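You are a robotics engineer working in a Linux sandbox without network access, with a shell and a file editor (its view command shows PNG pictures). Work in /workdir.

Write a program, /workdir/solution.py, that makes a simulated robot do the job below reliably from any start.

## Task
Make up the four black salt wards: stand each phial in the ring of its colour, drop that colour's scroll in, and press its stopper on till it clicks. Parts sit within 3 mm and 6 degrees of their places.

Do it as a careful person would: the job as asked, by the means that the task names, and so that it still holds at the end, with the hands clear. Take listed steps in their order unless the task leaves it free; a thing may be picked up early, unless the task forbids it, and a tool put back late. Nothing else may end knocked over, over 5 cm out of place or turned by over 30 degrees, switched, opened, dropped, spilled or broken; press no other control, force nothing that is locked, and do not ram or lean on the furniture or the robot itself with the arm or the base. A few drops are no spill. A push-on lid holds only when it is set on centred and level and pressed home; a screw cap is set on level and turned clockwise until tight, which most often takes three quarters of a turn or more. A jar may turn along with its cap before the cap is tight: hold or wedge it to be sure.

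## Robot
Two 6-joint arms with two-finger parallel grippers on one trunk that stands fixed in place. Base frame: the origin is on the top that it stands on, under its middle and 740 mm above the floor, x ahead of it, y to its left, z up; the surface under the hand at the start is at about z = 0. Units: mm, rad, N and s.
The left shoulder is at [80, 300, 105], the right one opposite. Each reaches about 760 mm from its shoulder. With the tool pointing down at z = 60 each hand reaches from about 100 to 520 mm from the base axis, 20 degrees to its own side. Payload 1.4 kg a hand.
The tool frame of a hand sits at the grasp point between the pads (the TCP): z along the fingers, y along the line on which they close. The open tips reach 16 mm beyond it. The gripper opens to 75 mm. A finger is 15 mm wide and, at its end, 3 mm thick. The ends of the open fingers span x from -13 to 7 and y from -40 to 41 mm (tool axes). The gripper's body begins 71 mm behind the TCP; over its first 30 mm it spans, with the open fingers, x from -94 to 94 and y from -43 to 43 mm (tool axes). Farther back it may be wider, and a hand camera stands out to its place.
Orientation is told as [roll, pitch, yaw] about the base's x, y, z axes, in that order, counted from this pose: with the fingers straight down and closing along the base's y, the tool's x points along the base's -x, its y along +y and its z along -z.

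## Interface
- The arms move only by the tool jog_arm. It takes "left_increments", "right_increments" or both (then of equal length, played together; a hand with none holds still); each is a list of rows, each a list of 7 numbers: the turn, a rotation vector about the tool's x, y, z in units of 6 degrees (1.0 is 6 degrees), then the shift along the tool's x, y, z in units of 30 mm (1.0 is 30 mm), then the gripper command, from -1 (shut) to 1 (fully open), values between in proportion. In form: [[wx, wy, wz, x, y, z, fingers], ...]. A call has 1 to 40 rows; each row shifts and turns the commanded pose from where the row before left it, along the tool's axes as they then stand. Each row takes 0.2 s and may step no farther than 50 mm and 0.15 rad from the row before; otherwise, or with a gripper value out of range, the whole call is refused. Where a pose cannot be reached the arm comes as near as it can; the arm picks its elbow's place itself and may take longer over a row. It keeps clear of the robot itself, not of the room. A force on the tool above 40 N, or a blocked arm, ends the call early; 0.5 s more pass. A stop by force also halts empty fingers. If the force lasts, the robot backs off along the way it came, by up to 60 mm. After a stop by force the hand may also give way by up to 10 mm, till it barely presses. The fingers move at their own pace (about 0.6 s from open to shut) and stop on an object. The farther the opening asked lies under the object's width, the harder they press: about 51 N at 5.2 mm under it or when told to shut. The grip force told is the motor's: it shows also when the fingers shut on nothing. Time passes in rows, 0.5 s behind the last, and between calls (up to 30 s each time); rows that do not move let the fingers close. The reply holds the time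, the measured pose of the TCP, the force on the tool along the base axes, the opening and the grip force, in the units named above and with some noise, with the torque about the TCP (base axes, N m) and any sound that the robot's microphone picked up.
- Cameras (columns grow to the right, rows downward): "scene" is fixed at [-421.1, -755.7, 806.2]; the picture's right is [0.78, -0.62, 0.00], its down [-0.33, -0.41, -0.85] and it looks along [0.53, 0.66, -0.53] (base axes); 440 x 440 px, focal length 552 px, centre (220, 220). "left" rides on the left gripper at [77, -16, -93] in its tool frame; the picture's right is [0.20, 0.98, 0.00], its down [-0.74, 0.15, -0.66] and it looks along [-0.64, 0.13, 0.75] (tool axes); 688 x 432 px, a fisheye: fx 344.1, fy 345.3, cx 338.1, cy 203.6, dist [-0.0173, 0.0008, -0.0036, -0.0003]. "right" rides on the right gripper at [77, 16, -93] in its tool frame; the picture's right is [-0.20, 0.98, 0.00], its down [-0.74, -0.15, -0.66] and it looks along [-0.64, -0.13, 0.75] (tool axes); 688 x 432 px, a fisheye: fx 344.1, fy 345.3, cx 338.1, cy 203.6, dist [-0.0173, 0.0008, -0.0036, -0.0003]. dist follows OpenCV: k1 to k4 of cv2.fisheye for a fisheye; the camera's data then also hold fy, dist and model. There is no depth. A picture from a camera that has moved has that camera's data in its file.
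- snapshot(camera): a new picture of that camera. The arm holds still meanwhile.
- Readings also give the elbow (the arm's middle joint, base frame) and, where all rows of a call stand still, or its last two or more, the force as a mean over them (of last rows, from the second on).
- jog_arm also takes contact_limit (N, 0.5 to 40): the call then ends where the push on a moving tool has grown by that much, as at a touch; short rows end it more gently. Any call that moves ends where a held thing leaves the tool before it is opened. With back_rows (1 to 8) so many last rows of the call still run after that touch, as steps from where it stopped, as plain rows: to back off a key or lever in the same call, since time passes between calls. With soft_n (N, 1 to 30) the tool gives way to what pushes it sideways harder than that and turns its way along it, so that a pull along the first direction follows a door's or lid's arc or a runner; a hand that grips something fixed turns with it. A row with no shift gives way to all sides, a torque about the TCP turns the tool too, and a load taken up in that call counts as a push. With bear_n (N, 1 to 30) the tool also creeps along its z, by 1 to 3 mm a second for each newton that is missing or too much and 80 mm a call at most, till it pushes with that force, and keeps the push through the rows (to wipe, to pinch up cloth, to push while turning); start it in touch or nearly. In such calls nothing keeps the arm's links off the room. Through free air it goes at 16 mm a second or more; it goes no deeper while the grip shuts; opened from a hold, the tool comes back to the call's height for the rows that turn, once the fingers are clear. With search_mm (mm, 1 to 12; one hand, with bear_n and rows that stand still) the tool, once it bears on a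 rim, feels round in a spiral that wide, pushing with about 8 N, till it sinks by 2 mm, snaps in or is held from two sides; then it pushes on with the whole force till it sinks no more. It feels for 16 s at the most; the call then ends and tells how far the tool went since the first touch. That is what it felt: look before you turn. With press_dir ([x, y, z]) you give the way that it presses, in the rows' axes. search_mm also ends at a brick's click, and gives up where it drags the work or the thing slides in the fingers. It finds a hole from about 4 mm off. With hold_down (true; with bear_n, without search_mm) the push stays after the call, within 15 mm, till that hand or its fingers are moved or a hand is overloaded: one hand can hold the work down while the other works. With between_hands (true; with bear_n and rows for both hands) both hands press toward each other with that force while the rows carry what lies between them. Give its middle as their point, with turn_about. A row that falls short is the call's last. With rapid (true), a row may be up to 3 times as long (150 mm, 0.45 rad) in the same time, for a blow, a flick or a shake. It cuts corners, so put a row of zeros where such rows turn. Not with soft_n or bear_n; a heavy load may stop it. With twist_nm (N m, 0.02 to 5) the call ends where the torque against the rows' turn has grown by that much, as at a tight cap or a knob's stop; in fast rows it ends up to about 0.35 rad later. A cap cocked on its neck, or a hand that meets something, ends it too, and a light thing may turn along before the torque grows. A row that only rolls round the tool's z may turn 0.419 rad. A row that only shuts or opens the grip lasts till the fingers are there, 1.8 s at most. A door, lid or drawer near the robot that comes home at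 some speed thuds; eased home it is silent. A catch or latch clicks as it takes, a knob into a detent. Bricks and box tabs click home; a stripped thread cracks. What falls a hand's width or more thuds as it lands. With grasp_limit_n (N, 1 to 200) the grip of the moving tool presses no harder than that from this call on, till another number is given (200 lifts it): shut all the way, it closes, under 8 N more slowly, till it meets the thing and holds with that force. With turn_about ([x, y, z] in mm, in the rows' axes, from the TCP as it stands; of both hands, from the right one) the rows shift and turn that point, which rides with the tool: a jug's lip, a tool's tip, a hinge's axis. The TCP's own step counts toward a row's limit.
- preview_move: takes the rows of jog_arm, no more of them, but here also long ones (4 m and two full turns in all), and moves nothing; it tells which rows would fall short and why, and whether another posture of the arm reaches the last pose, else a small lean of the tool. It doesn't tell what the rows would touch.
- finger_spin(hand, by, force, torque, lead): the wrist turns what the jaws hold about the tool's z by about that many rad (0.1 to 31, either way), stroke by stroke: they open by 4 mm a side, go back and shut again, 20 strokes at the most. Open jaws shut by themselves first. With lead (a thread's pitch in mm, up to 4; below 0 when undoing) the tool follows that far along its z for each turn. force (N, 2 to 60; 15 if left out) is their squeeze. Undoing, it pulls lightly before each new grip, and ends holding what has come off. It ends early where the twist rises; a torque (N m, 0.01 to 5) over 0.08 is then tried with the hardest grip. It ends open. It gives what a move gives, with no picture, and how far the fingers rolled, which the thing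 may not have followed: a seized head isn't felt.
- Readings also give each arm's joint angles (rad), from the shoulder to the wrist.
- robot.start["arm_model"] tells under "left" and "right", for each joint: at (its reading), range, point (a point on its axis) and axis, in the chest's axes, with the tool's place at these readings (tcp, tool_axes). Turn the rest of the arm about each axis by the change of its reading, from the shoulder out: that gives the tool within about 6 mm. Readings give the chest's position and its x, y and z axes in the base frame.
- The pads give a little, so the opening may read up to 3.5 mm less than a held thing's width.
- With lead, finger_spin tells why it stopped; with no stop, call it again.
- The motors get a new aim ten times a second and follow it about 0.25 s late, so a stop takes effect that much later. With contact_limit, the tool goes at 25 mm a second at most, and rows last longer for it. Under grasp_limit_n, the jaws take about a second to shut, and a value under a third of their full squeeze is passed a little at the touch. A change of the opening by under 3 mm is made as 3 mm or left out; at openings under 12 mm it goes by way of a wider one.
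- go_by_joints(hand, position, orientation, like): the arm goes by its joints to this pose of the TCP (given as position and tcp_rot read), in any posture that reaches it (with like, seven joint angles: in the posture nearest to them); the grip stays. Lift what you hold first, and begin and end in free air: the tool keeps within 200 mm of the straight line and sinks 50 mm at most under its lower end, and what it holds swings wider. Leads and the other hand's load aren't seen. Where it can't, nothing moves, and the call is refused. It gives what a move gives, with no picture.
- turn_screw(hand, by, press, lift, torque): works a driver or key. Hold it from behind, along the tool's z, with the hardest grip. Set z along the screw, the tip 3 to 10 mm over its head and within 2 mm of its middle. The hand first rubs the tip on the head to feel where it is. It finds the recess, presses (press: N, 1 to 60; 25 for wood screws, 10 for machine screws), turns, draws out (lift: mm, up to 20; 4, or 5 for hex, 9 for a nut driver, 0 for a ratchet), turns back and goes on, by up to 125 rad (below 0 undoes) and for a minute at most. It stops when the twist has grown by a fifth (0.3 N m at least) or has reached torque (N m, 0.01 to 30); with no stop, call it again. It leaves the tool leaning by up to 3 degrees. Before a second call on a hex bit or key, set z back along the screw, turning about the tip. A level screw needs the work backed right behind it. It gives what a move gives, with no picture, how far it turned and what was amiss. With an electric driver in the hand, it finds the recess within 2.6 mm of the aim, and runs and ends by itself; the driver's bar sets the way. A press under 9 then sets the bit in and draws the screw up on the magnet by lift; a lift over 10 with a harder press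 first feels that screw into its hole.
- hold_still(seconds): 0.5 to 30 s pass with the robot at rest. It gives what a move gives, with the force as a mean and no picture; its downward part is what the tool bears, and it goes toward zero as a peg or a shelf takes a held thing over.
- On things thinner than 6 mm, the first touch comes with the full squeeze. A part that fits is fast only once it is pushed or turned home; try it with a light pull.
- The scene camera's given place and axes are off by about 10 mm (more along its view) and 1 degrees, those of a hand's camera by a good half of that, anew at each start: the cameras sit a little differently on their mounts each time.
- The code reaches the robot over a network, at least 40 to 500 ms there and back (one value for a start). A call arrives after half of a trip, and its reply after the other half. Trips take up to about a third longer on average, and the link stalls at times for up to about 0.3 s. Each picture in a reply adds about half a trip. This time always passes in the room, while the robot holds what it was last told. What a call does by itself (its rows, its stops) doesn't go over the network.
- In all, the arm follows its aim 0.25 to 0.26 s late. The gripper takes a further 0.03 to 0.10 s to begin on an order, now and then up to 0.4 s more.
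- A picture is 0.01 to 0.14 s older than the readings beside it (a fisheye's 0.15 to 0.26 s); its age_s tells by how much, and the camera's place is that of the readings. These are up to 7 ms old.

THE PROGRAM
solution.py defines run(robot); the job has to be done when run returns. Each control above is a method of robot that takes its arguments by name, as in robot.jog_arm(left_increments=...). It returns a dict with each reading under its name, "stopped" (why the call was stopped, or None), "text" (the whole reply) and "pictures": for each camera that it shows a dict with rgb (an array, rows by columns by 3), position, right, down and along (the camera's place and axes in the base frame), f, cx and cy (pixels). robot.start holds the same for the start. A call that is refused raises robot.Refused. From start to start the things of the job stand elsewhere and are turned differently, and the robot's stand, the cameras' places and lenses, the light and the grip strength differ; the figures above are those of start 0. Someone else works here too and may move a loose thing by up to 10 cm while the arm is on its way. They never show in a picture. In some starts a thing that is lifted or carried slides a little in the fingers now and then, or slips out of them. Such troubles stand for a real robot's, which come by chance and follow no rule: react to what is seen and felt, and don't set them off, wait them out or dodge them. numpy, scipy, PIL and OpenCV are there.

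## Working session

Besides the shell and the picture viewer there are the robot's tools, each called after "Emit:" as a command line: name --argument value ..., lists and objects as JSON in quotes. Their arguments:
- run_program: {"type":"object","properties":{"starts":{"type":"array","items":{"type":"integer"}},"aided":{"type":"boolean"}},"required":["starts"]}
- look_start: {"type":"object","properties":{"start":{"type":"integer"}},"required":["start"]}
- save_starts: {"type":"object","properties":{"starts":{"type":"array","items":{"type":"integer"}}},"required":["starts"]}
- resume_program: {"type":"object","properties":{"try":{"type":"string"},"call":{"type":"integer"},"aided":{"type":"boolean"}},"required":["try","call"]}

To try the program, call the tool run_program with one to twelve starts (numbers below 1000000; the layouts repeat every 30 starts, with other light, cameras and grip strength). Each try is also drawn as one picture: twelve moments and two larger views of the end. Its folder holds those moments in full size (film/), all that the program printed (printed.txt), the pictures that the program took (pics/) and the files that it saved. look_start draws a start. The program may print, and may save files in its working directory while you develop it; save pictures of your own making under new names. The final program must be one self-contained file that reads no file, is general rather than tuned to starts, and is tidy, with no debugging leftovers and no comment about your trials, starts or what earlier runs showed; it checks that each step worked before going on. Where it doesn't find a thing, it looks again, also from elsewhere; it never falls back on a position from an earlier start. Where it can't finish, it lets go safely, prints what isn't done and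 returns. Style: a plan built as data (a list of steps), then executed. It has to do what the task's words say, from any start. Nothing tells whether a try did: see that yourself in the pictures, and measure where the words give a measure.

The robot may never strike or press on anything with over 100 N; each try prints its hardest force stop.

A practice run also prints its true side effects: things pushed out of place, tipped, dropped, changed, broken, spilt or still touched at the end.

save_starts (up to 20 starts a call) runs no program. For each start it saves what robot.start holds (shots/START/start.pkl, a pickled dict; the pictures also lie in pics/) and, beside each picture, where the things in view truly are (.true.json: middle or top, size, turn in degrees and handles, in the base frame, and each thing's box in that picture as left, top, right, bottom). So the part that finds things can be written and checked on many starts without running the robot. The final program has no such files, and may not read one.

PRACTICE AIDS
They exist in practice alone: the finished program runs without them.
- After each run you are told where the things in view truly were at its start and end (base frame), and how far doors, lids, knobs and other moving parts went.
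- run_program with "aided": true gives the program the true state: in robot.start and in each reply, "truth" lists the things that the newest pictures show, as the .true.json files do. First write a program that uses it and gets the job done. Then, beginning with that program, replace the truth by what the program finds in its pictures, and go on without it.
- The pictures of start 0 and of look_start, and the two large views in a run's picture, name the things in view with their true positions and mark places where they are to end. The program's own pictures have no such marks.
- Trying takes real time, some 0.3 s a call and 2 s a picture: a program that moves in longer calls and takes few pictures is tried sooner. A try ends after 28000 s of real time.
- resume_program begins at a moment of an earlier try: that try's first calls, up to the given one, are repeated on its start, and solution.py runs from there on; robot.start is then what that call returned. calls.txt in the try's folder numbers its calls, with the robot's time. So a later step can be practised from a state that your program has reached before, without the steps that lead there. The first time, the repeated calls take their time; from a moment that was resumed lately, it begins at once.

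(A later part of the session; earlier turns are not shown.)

View /workdir/runs/024_start132/film.png

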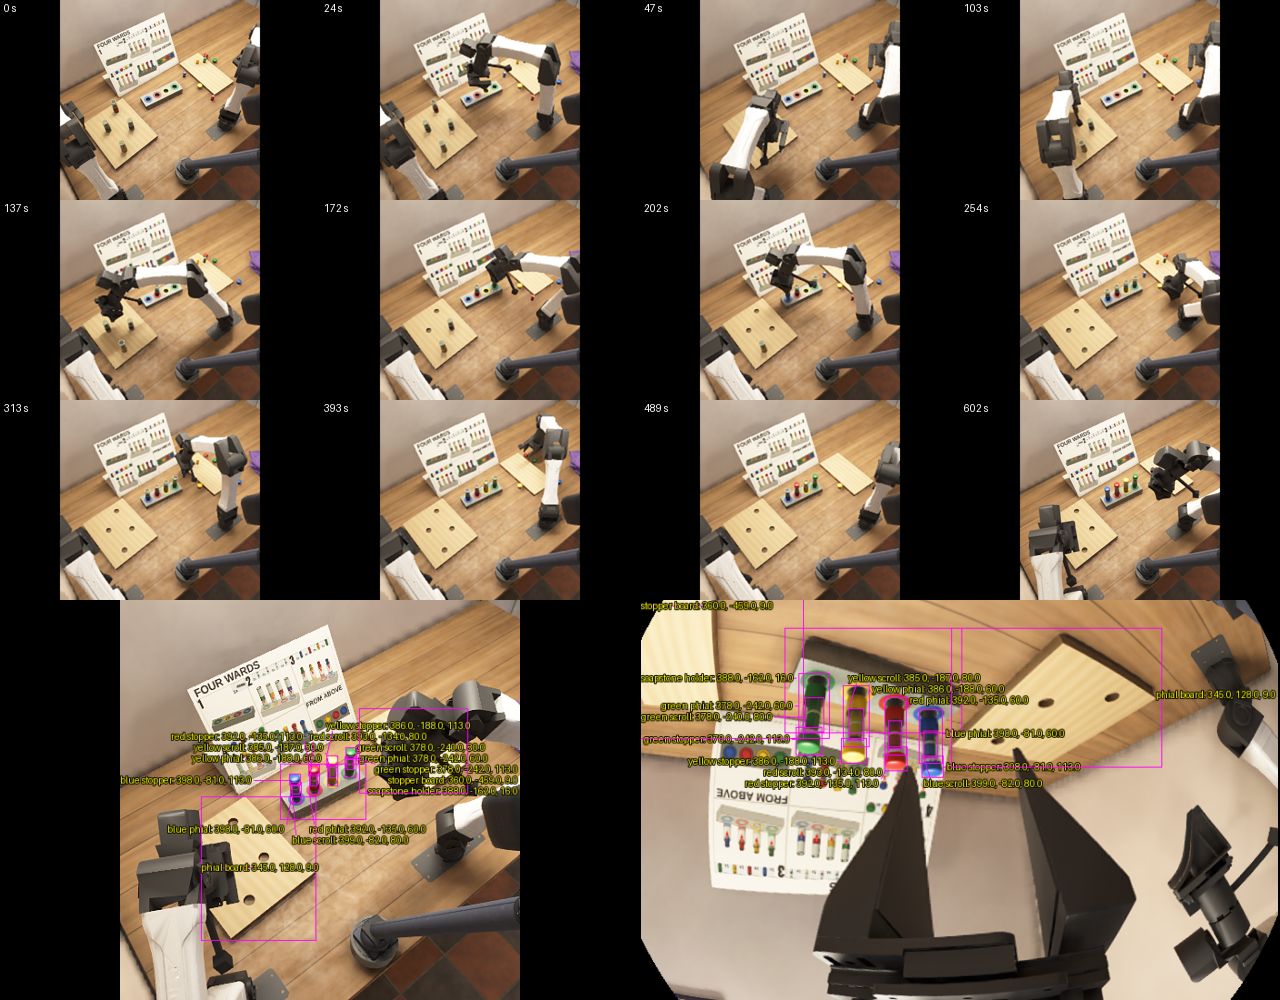

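```bash
cd /workdir && wc -l src/*.py && ls runs | tail -30
```

```text
    22 src/a_head.py
   142 src/b_geom.py
   103 src/c_camera.py
   135 src/d_things.py
   276 src/e_view.py
   148 src/f_model.py
   324 src/g_world.py
   135 src/h_space.py
   133 src/i_arm.py
   274 src/j_plan.py
   340 src/k_job.py
    68 src/z_run.py
  2100 total
024_start125
024_start128
024_start131
024_start132
024_start133
024_start134
024_start137
024_start138
024_start139
024_start144
sol009.py
sol011.py
sol012.py
sol014.py
sol015.py
sol016.py
sol017.py
sol019.py
sol020.py
sol021.py
sol022.py
sol023.py
sol024.py
src_ctx3
src_ctx5
src_ctx6
src_ctx7a
src_ctx8a
src_ctx9a
src_ctx9b
```

```bash
cd /workdir && ls runs/024_start144 runs/024_start134 runs/024_start137; cat runs/024_start144/log.txt | cut -c1-220 | tail -80
```

```text
runs/024_start134:
log.txt
pics
printed.txt
solution.py

runs/024_start137:
log.txt
pics
printed.txt
solution.py

runs/024_start144:
log.txt
pics
printed.txt
solution.py
  locate ('phial', 'yellow') [257.25 440.25  50.32]
   route room 53.9 rows 9
   view 64 rri:1 gst:1 bri:1 bsc:1 yri:2 ysc:1 rph:2 bph:2 [ 0.04 -0.    0.01  0.02  0.01 -0.02]
  locate ('phial', 'yellow') [257.26 440.23  50.32]
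   votes yellow phial 0.0 0.56 0
   route room 97.1 rows 9
   view 65 gst:1 gri:2 gsc:1 bsc:2 yst:1 ysc:1 bph:1 [-0.    0.01 -0.    0.03  0.02 -0.05]
  locate ('phial', 'yellow') [257.33 440.26  50.32]
   votes yellow phial 0.0 0.56 0
   route room 94.1 rows 13
   view 66 rst:2 gst:1 bri:1 bsc:1 ysc:1 bph:1 [-0.03  0.02  0.    0.   -0.07  0.01]
  locate ('phial', 'yellow') [257.3  440.23  50.32]
   votes yellow phial 0.0 0.56 0
   route room 82.8 rows 9
   view 67 rst:2 ysc:1 [-0.04  0.01  0.01  0.01  0.05  0.02]
  locate ('phial', 'yellow') [257.31 440.23  50.32]
   votes yellow phial 0.0 0.56 0
   route room 111.0 rows 8
   view 68 rst:1 gst:1 gsc:1 yst:1 ysc:1 [ 0.02 -0.01  0.01  0.   -0.04 -0.04]
  locate ('phial', 'yellow') [257.26 440.21  50.32]
   votes yellow phial 0.0 0.56 0
   route room 62.3 rows 9
   view 69 rst:1 gsc:1 yst:1 [-0.04 -0.02 -0.    0.02  0.02  0.02]
  locate ('phial', 'yellow') [257.26 440.22  50.32]
   votes yellow phial 0.0 0.56 0
   route room 41.9 rows 7
   route room 45.6 rows 11
   view 70 bri:1 bph:1 [-0.1   0.   -0.03 -0.08  0.06  0.07]
  locate ('phial', 'yellow') [257.3  440.23  50.32]
   votes yellow phial 0.0 0.56 0
   route room 78.1 rows 8
   view 71  [0. 0. 0. 0. 0. 0.]
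  locate ('phial', 'yellow') [257.3  440.22  50.32]
   found yellow phial 0.86 [256.97 441.11  50.     0.     0.     1.  ]
   hop yellow phial left lean -180 cost inf direct inf to [321.6 120.4  61.5   0.    0.    1. ]
  SETBACK no grasp brings the yellow phial to its place
stand yellow 184
   route room 44.5 rows 9
   route room 44.6 rows 14
   view 72 rst:1 gst:2 gsc:1 yst:1 [-0.03  0.   -0.   -0.01  0.01  0.03]
  locate ('phial', 'yellow') [257.2  440.12  50.33]
   route room 96.9 rows 9
   view 73 yst:1 [-0.01  0.   -0.   -0.01  0.01  0.01]
  locate ('phial', 'yellow') [257.2  440.12  50.33]
   route room 32.7 rows 11
   view 74  [0. 0. 0. 0. 0. 0.]
  locate ('phial', 'yellow') [257.2  440.12  50.33]
   route room 22.6 rows 26
   view 75 rsc:1 gst:1 bsc:2 bst:1 [-0.03  0.04  0.02 -0.01  0.04 -0.04]
  locate ('phial', 'yellow') [257.17 440.1   50.33]
   route room 54.7 rows 9
   view 76 rri:1 gst:1 bri:1 bsc:2 yri:3 ysc:1 rph:2 bph:2 [-0.06 -0.    0.01 -0.01 -0.    0.05]
  locate ('phial', 'yellow') [257.19 440.1   50.33]
   votes yellow phial 0.02 0.61 0
   route room 96.8 rows 9
   view 77 gst:1 gri:2 gsc:1 bri:1 bsc:3 yst:1 ysc:2 bph:1 [0.02 0.02 0.01 0.01 0.02 0.01]
  locate ('phial', 'yellow') [257.23 440.13  50.33]
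   votes yellow phial 0.02 0.61 0
   route room 93.6 rows 13
   view 78 rst:1 gst:1 bri:1 bsc:1 ysc:1 bph:0 [ 0.01 -0.03 -0.03 -0.01 -0.02 -0.04]
  locate ('phial', 'yellow') [257.22 440.11  50.33]
   votes yellow phial 0.02 0.61 0
   route room 81.6 rows 9
   view 79 rst:2 ysc:1 [-0.03 -0.01 -0.01 -0.01 -0.    0.05]
  locate ('phial', 'yellow') [257.23 440.11  50.33]
   votes yellow phial 0.02 0.61 0
   route room 111.7 rows 7
   view 80 rst:1 gst:1 gsc:1 yst:1 ysc:1 [ 0.03 -0.01 -0.   -0.03 -0.   -0.06]
  locate ('phial', 'yellow') [257.18 440.09  50.33]
   votes yellow phial 0.02 0.61 0
   route room 62.4 rows 9
   view 81 rst:1 gsc:1 yst:1 [-0.01 -0.02 -0.    0.02 -0.02  0.01]
  locate ('phial', 'yellow') [257.19 440.09  50.33]
   votes yellow phial 0.02 0.61 0
   route room 41.8 rows 7
   route room 46.2 rows 11
   view 82 bri:1 bph:1 [-0.    0.    0.    0.02 -0.01  0.  ]
  locate ('phial', 'yellow') [257.2  440.07  50.33]
   votes yellow phial 0.02 0.61 0
   route room 78.2 rows 8
```

```bash
cd /workdir && cat src/a_head.py src/b_geom.py src/c_camera.py src/d_things.py
```

```text
"""Make up the four black salt wards.

The hand cameras survey the table, and the same pictures calibrate the arms. Each step of the plan then
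looks for its part, picks it, sets it in its place and checks the outcome.
"""
import contextlib
import itertools
import re
from dataclasses import dataclass, replace
from functools import cached_property

import cv2
import numpy as np
from scipy import sparse
from scipy.optimize import least_squares
from scipy.spatial import cKDTree
from scipy.spatial.transform import Rotation

HANDS = ("left", "right")
COLOURS = ("red", "green", "blue", "yellow")
UP = np.array([0.0, 0.0, 1.0])
DEG = np.pi / 180
# ---------------------------------------------------------------- geometry

def unit(v):
    return v / np.linalg.norm(v, axis=-1, keepdims=True)


def wrap(angle):
    return (angle + np.pi) % (2 * np.pi) - np.pi


def skew(v):
    return np.cross(np.eye(3), np.asarray(v, float)[..., None, :])


def turn(vector):
    """Rotation matrices of rotation vectors."""
    k = skew(vector)
    angle = np.linalg.norm(vector, axis=-1)[..., None, None] + 1e-12
    return np.eye(3) + np.sin(angle) / angle * k + (1 - np.cos(angle)) / angle ** 2 * (k @ k)


def rotvec(matrix):
    return Rotation.from_matrix(matrix).as_rotvec()


def frame(rotation=np.eye(3), position=np.zeros(3)):
    """Homogeneous poses of rotations and positions."""
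    rotation, position = np.asarray(rotation), np.asarray(position)
    pose = np.zeros(np.broadcast_shapes(rotation.shape[:-2], position.shape[:-1]) + (4, 4))
    pose[..., :3, :3], pose[..., :3, 3], pose[..., 3, 3] = rotation, position, 1
    return pose


def apply(pose, points):
    return points @ np.swapaxes(pose[..., :3, :3], -1, -2) + (pose[..., None, :3, 3] if pose.ndim > 2 else pose[:3, 3])


def shifted(pose, by):
    return frame(position=by) @ pose


def between(start, end, pace, swing):
    """Poses on the straight way from one pose to another, at most so many mm and rad apart."""
    shift, twist = end[:3, 3] - start[:3, 3], rotvec(end[:3, :3] @ start[:3, :3].T)
    shares = np.linspace(0, 1, int(max(np.linalg.norm(shift) / pace, np.linalg.norm(twist) / swing)) + 2)[1:, None]
    return frame(turn(shares * twist) @ start[:3, :3], start[:3, 3] + shares * shift)


def across(axis):
    """Two unit vectors at right angles to each other and to the axis."""
    x, y, z = axis
    p, q, r = (z, 0, -x) if abs(y) < 0.9 else (0, -z, y)
    return np.array([[p, q, r], [y * r - z * q, z * p - x * r, x * q - y * p]]) / (p * p + q * q + r * r) ** 0.5


def bearing(angle):
    return np.stack([np.cos(angle), np.sin(angle), np.zeros_like(angle)], -1)


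def angle_about(axis, start, end):
    sine = (np.cross(start, end) * axis).sum(-1)
    return np.arctan2(sine, (start * end).sum(-1) - (start * axis).sum(-1) * (end * axis).sum(-1))


def align(start, end):
    """The least rotation that takes one direction into another."""
    normal = np.cross(start, end)
    return turn(normal * np.arctan2(np.linalg.norm(normal), start @ end) / (np.linalg.norm(normal) + 1e-12))


def attitude(heading, lean, axis=UP):
    """Tool axes for fingers that point down the axis, face the heading about it and lean forward."""
    heading, lean = np.asarray(heading, float)[..., None], np.asarray(lean, float)[..., None]
    about = np.column_stack([*across(axis), axis])
    return about @ turn(heading * UP) @ turn(lean * [0, -1, 0]) @ np.diag([-1.0, 1, -1])


class Chain:
    """An arm's nominal kinematics: a waist, three parallel pitch joints and a two-joint wrist."""

    MASSES = np.array([0.0, 1.4, 1.0, 0.45, 0.4, 0.7])

    def __init__(self, model, chest):
        self.used = [i for i, axis in enumerate(model["axis"]) if any(axis)]
        self.home = np.array(model["at"])[self.used]
        self.limits = np.array(model["range"])[self.used]
        self.points = np.array(model["point"])[self.used] + chest
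        self.axes = unit(np.array(model["axis"])[self.used])
        self.tcp = frame(turn(rotvec(np.transpose(model["tool_axes"]))), np.add(model["tcp"], chest))
        self.wrist = self.points[4] + self.axes[4] * (self.axes[4] @ (self.points[5] - self.points[4]))
        self.base = self.points[0] * [1, 1, 0]
        upper, fore = np.diff(self.points[1:4], axis=0)
        straight = self.home[2] + angle_about(self.axes[2], fore, upper)
        self.limits[2, 0] = max(self.limits[2, 0], straight + 12 * DEG)

    def forward(self, q):
        """Tool poses, joint points and joint axes at these joint angles."""
        turns = turn((q - self.home)[..., None] * self.axes)
        steps = frame(turns, self.points - np.einsum("...ij,...j->...i", turns, self.points))
        links = np.stack(list(itertools.accumulate(np.moveaxis(steps, -3, 0), np.matmul)), -3)
        points = np.einsum("...ij,...j->...i", links[..., :3, :3], self.points) + links[..., :3, 3]
        return links[..., 5, :, :] @ self.tcp, points, np.einsum("...ij,...j->...i", links[..., :3, :3], self.axes)

    def inverse(self, poses):
        """Joint angles (elbow up) for an array of tool poses; NaN beyond the reach."""
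        motion = poses @ np.linalg.inv(self.tcp)
        normal = self.axes[1]
        outward = np.cross(normal, UP)
        wrist = motion[:, :3, :3] @ self.wrist + motion[:, :3, 3] - self.base
        waist = angle_about(self.axes[0], outward, wrist)
        rest = turn(-waist[:, None] * self.axes[0]) @ motion[:, :3, :3]
        cross_axis = np.cross(normal, rest @ self.axes[5]) * np.sign(np.cross(normal, self.axes[5]) @ self.axes[4])
        pitch = angle_about(normal, self.axes[4], cross_axis)
        rest = turn(-pitch[:, None] * normal) @ rest
        side = angle_about(self.axes[4], self.axes[5], rest @ self.axes[5])
        rest = turn(-side[:, None] * self.axes[4]) @ rest
        roll = angle_about(self.axes[5], self.axes[4], rest @ self.axes[4])
        shoulder, elbow, tip, hub = (np.vstack([self.points[1:4], self.wrist]) - self.base) @ (outward + 1j * UP)
        upper, fore = elbow - shoulder, tip - elbow
        span = np.hypot(wrist[:, 0], wrist[:, 1]) + 1j * wrist[:, 2] + (tip - hub) * np.exp(-1j * pitch) - shoulder
        cosine = (abs(upper) ** 2 + abs(span) ** 2 - abs(fore) ** 2) / (2 * abs(upper) * abs(span))
        with np.errstate(invalid="ignore"):
            raised = abs(upper) * unit(span[:, None])[:, 0] * np.exp(1j * np.arccos(cosine))
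            first, second = np.angle(upper / raised), np.angle(fore / (span - raised))
        return wrap(self.home + np.column_stack([waist, first, second - first, pitch - second, side, roll]))

    def slack(self, q):
        """How far the joints are from their nearest stop (rad); below zero where there is no solution."""
        return np.nan_to_num(np.minimum(q - self.limits[:, 0], self.limits[:, 1] - q).min(-1), nan=-1)

    def gravity(self, q):
        """Rough torques (N m) that the arm's own weight puts on its joints."""
        tool, points, axes = self.forward(q)
        ends = np.concatenate([points[..., 1:, :], tool[..., None, :3, 3]], -2)
        centres = (points + ends) / 2
        centres[..., 5, :] = tool[..., :3, :3] @ [-40, 0, -90] + tool[..., :3, 3]
        moments = np.cumsum((self.MASSES[:, None] * centres)[..., ::-1, :], -2)[..., ::-1, :]
        levers = moments - np.cumsum(self.MASSES[::-1])[::-1, None] * points
        return (np.cross(levers, -9.81e-3 * UP) * axes).sum(-1)

    def azimuth(self, point):
        return np.arctan2(point[..., 1] - self.base[1], point[..., 0] - self.base[0])
# ---------------------------------------------------------------- pictures

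# Hues of the wooden table top and of empty glass, and how a scroll behind the glass turns its hue.
WOOD, GLASS = np.array([0.26, 0.37]), np.array([-0.015, 0.195])
TINTS = {"red": (1, -0.2), "green": (-0.8, 0.6), "blue": (-0.3, -0.95), "yellow": (0.1, 1)}


def hues(rgb):
    """The logarithms of red over green and of green over blue."""
    return -np.diff(np.log(rgb + np.float32(6)))


def white_balance(image):
    """A table of levels that takes a camera's colour cast out, judged by its picture of the table top."""
    pixels = cv2.GaussianBlur(image, (0, 0), 2).reshape(-1, 3)
    casts = hues(pixels[(pixels.max(1) > 100) & (pixels.max(1) < 235)]) - WOOD
    casts = np.vstack([casts[abs(casts).max(1) < 0.28], np.zeros((2000, 2))])
    redder, yellower = np.clip(np.median(casts[casts[:, 0] >= np.median(casts[:, 0])], 0), -0.15, 0.15)
    levels = np.arange(256.0)[None, :, None]
    gains = np.exp(np.array([-redder, 0, yellower]) * (1 - (levels / 255) ** 6))
    return np.uint8(np.clip((levels + 6) * gains - 5.5, 0, 255))


def paint(rgb, colour):
    """A score that is above zero where the pixels have this colour."""
    level = np.log(rgb + np.float32(6))
    a, b = np.moveaxis(-np.diff(level), -1, 0)
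    bleached = np.clip(0.5 * (level[..., 1] - 5.2), 0, 0.15)
    if colour == "red":
        return np.minimum(a - 0.7 * b - 0.3, 3 * (b + 0.12))
    if colour == "green":
        return np.minimum(-a - 0.15, b)
    if colour == "blue":
        return np.minimum(-b - 0.8 * a - 0.2, 2 * (-b - 0.05))
    if colour == "yellow":
        return np.minimum(b - 0.5 * a - 0.52 + bleached, 3 * (0.65 - a)) - 3 * np.maximum(-a - 0.08, 0)
    if colour == "cream":
        return b - 1.8 * np.maximum(a, 0) - 0.24 + 0.85 * bleached - 3 * np.maximum(-a - 0.08, 0)
    if colour == "glare":
        return np.minimum(level[..., 1] - 5.3, 0.15 - a)
    if colour == "white":
        return level[..., 2] - 4.8
    return 4.6 - level.max(-1)


def shade(kind, colour):
    """The colour by which a part is told; the yellow ring is paler than the rest."""
    return "cream" if (kind, colour) == ("ring", "yellow") else colour


def normals(outline, inside):
    """Unit normals of short pieces of outline (n, 2 ends, 2), pointing away from the inside."""
    normal = unit((outline[:, 1] - outline[:, 0])[:, ::-1] * [1, -1] + 1e-9)
    return normal * np.sign(((outline[:, 0] - inside) * normal).sum(1))[:, None]


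def edges(image, pixels, normal, colour, span):
    """Where the colour ends along each normal, within the span, or with no colour where anything changes.

    Also tells which edges are there.
    """
    steps = np.arange(-span - 3, span + 3.01, 0.5)
    places = np.float32(pixels[:, None] + steps[:, None] * normal[:, None])
    profile = np.float32(cv2.remap(image, places[..., 0], places[..., 1], cv2.INTER_LINEAR))
    score = paint(profile, colour) if colour else profile / (profile.mean((1, 2), keepdims=True) + 12)
    if colour in COLOURS:
        score = np.maximum(score, np.minimum((42 - profile.max(-1)) / 40, 0.1) - 0.1 * np.maximum(profile.max(-1) - 42, 0))
    inner, outer = (score[:, 2:-10] + score[:, 4:-8]) / 2, (score[:, 8:-4] + score[:, 10:-2]) / 2
    if colour:
        contrast = np.clip(inner, -0.5, 0.35) - np.clip(outer, -0.15, 0.8) + 0.2 * (inner - outer)
    else:
        contrast = 0.3 * np.linalg.norm(inner - outer, axis=-1) ** 0.5
    contrast *= np.exp(-0.3 * (steps[6:-6] / span) ** 2)
    rows, best = np.arange(len(pixels)), contrast.argmax(1)
    piece = profile[rows[:, None], best[:, None] + np.arange(13)]
    beyond = piece[:, 10:12].mean(1)
    step = piece[:, 1:3].mean(1) - beyond
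    share = ((piece - beyond[:, None]) * step[:, None]).sum(2) / ((step ** 2).sum(1) + 1e-6)[:, None]
    offset = steps[best + 6] + (np.clip(share[:, 2:11], 0, 1).sum(1) - 4.5) / 2
    found = (contrast[rows, best] > 0.15) & (not colour or inner[rows, best] > -0.1)
    found &= (places.min((1, 2)) > 1) & (places.max(1) < np.array(image.shape[1::-1]) - 2).all(1)
    return pixels + offset[:, None] * normal, found


class Lens:
    """A fisheye lens."""

    def __init__(self, picture):
        self.focal = np.array([picture["f"], picture["fy"]])
        self.centre = np.array([picture["cx"], picture["cy"]])
        self.stretch = np.r_[picture["dist"][::-1], 1]

    def project(self, points):
        radius = np.hypot(points[..., 0], points[..., 1]) + 1e-9
        angle = np.minimum(np.arctan2(radius, points[..., 2]), 1.5)
        return self.centre + self.focal * points[..., :2] * (angle * np.polyval(self.stretch, angle ** 2) / radius)[..., None]

    def rays(self, pixels):
        flat = (pixels - self.centre) / self.focal
        angle = radius = np.linalg.norm(flat, axis=-1, keepdims=True) + 1e-9
        for _ in range(5):
            angle = radius / np.polyval(self.stretch, angle ** 2)
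        return np.concatenate([flat * np.sin(angle) / radius, np.cos(angle)], -1)
# ---------------------------------------------------------------- the parts

@dataclass
class Patch:
    """A coloured convex piece of a round part, as (radius, height) pairs; a core at either end hides some of it."""
    profile: list
    cores: list = ()
    white: bool = False

    @property
    def height(self):
        return np.mean([height for _, height in self.profile])


@dataclass
class Fit:
    """How a kind of part is put in: into what, how deep, how exactly, and at what height its centre ends."""
    taker: str
    entry: float
    tolerance: float
    height: float


BODIES = {
    "ring": [(21.8, 0)],
    "phial": [(12.6, -50), (12.6, 50)],
    "scroll": [(6.75, -18.05), (7.7, -17.1), (7.7, 17.1), (6.75, 18.05)],
    "stopper": [(8.5, -14), (13.2, -6), (13.2, 6), (9, 8.2), (4, 9)],
}
PATCHES = {
    "ring": [Patch([(21.8, 0)], [[(14.4, 0.01)]])],
    "phial": [Patch([(12.54, -16.4), (12.54, 4)], [[(12.54, 4.01)], [(12.54, -16.41)]]),
              Patch([(12.72, 46), (12.72, 50)], [[(10.3, 50.01)]], white=True)],
    "scroll": [Patch(BODIES["scroll"])],
    "stopper": [Patch(BODIES["stopper"][1:], [[(9.7, -6.01), (8.5, -14)]])],
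}
SALT, NECK = Patch([(11, -48), (11, -19)]), Patch([(11, 12), (11, 42)])
FITS = {"phial": Fit("ring", 22, 0.6, 60), "scroll": Fit("phial", 14, 1.1, 80), "stopper": Fit("phial", 8, 0.8, 115.6)}
HOLDER, RING_PITCH = np.array([224.0, 68, 32]), 54.0
BOARDS = {"phial board": np.array([290.0, 240, 18]), "stopper board": np.array([290.0, 150, 18])}
LEAFLET, LEAFLET_LEAN = np.array([40.0, 430, 282]), 20 * DEG
BOARD_TOP = 18.0
SEATS = {"phial board": 4.0, "holder": 10.0}
FLOORS = {"ring": [HOLDER[2]], "phial": [*SEATS.values(), 0], "scroll": [0, BOARD_TOP], "stopper": [0, BOARD_TOP]}
TILTS = {"ring": [], "phial": [65, 90], "scroll": [90], "stopper": [63, 90, 131, 180]}
CIRCLE = bearing(np.arange(40) * 2 * np.pi / 40)[:, :2]

# One finger in the tool frame, y counted from its pad: the edges that the hand camera sees, and its bulk.
FINGER_OUTLINE = np.array([[-32.8, 1, -15], [-5.4, 0, 15.6], [6.3, 0.1, 16], [6.3, 2.8, 16], [6.3, 7.6, -11.3],
                           [6.3, 17.5, -35]])
FINGER_BULK = np.vstack([FINGER_OUTLINE[1:4], [[7, 29, -60], [7, 0, -60], [-72, 0, -60], [-72, 20, -60]]])
PAD = np.array([0, 0, 7.0])


def rest_height(kind, axis):
    """How far a part's centre lies above its lowest point."""
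    return max(radius * max(1 - axis[2] ** 2, 0) ** 0.5 - height * axis[2] for radius, height in BODIES[kind])


def outline(eye, centre, axis, profile):
    """The corners of a round convex body's outline as seen from the eye."""
    circle = CIRCLE @ across(axis)
    points = np.concatenate([centre + height * axis + radius * circle for radius, height in profile])
    look, rays = unit(centre - eye), points - eye
    flat = rays @ across(look).T / (rays @ look)[:, None]
    return points[cv2.convexHull(np.float32(flat * 1000), returnPoints=False)[:, 0]]


def subdivide(line, counts):
    """Evenly spread points on each piece of a polyline, each with a second point just behind it."""
    counts = np.maximum(np.asarray(counts, int), 1)
    piece = np.repeat(np.arange(len(counts)), counts)
    share = (np.arange(len(piece)) - (np.cumsum(counts) - counts)[piece] + 0.5) / counts[piece]
    return line[piece, None] + (share[:, None] + [0, 0.01])[..., None] * (line[piece + 1] - line[piece])[:, None]


class Thing:
    """A part in one resting place: its centre and axis, and what was assumed about them beforehand."""

    def __init__(self, kind, colour, centre, axis=UP, spread=None):
        self.kind, self.colour = kind, colour
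        self.state = self.expected = np.r_[centre, axis]
        level = [0.4, 0.01, 0.01, 0.01] if abs(axis[2]) > 0.99 else [0.5, 0.15, 0.15, 0.04 if kind == "stopper" else 0.01]
        level = [5, 0.15, 0.15, 0.15] if self.leaning else level
        self.spread = np.array([20, 20, *level] if spread is None else spread, float)

    @classmethod
    def resting(cls, kind, colour, place, floor, axis=UP):
        return cls(kind, colour, [place[0], place[1], floor + rest_height(kind, axis)], axis)

    def __str__(self):
        return f"{self.colour} {self.kind}"

    @property
    def key(self):
        return self.kind, self.colour

    @property
    def centre(self):
        return self.state[:3]

    @property
    def axis(self):
        return unit(self.state[3:])

    @property
    def upright(self):
        return self.axis[2] > np.cos(12 * DEG)

    @property
    def leaning(self):
        return self.kind == "phial" and 0.1 < self.axis[2] < 0.95

    def carried(self, motion):
        return Thing(self.kind, self.colour, apply(motion, self.centre), motion[:3, :3] @ self.axis, self.spread)

    @property
    def floor(self):
        return self.centre[2] - rest_height(self.kind, self.axis)

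    def in_line(self, thing, eye):
        return unit(self.centre - eye) @ unit(thing.centre - eye) > 0.75

    def hides(self, thing, eye):
        nearer = np.linalg.norm(self.centre - eye) < np.linalg.norm(thing.centre - eye)
        return self.kind != "ring" and nearer and self.in_line(thing, eye)

    def silhouette(self, eye):
        return outline(eye, self.centre, self.axis, BODIES[self.kind])

    def shapes(self, eye, patch):
        """The outline of a patch and that of a core in front of it."""
        height = (eye - self.centre) @ self.axis
        cores = [core for core in patch.cores if (height - core[0][1]) * (core[0][1] - patch.height) > 0]
        return [outline(eye, self.centre, self.axis, profile) for profile in (patch.profile, *cores)]
```

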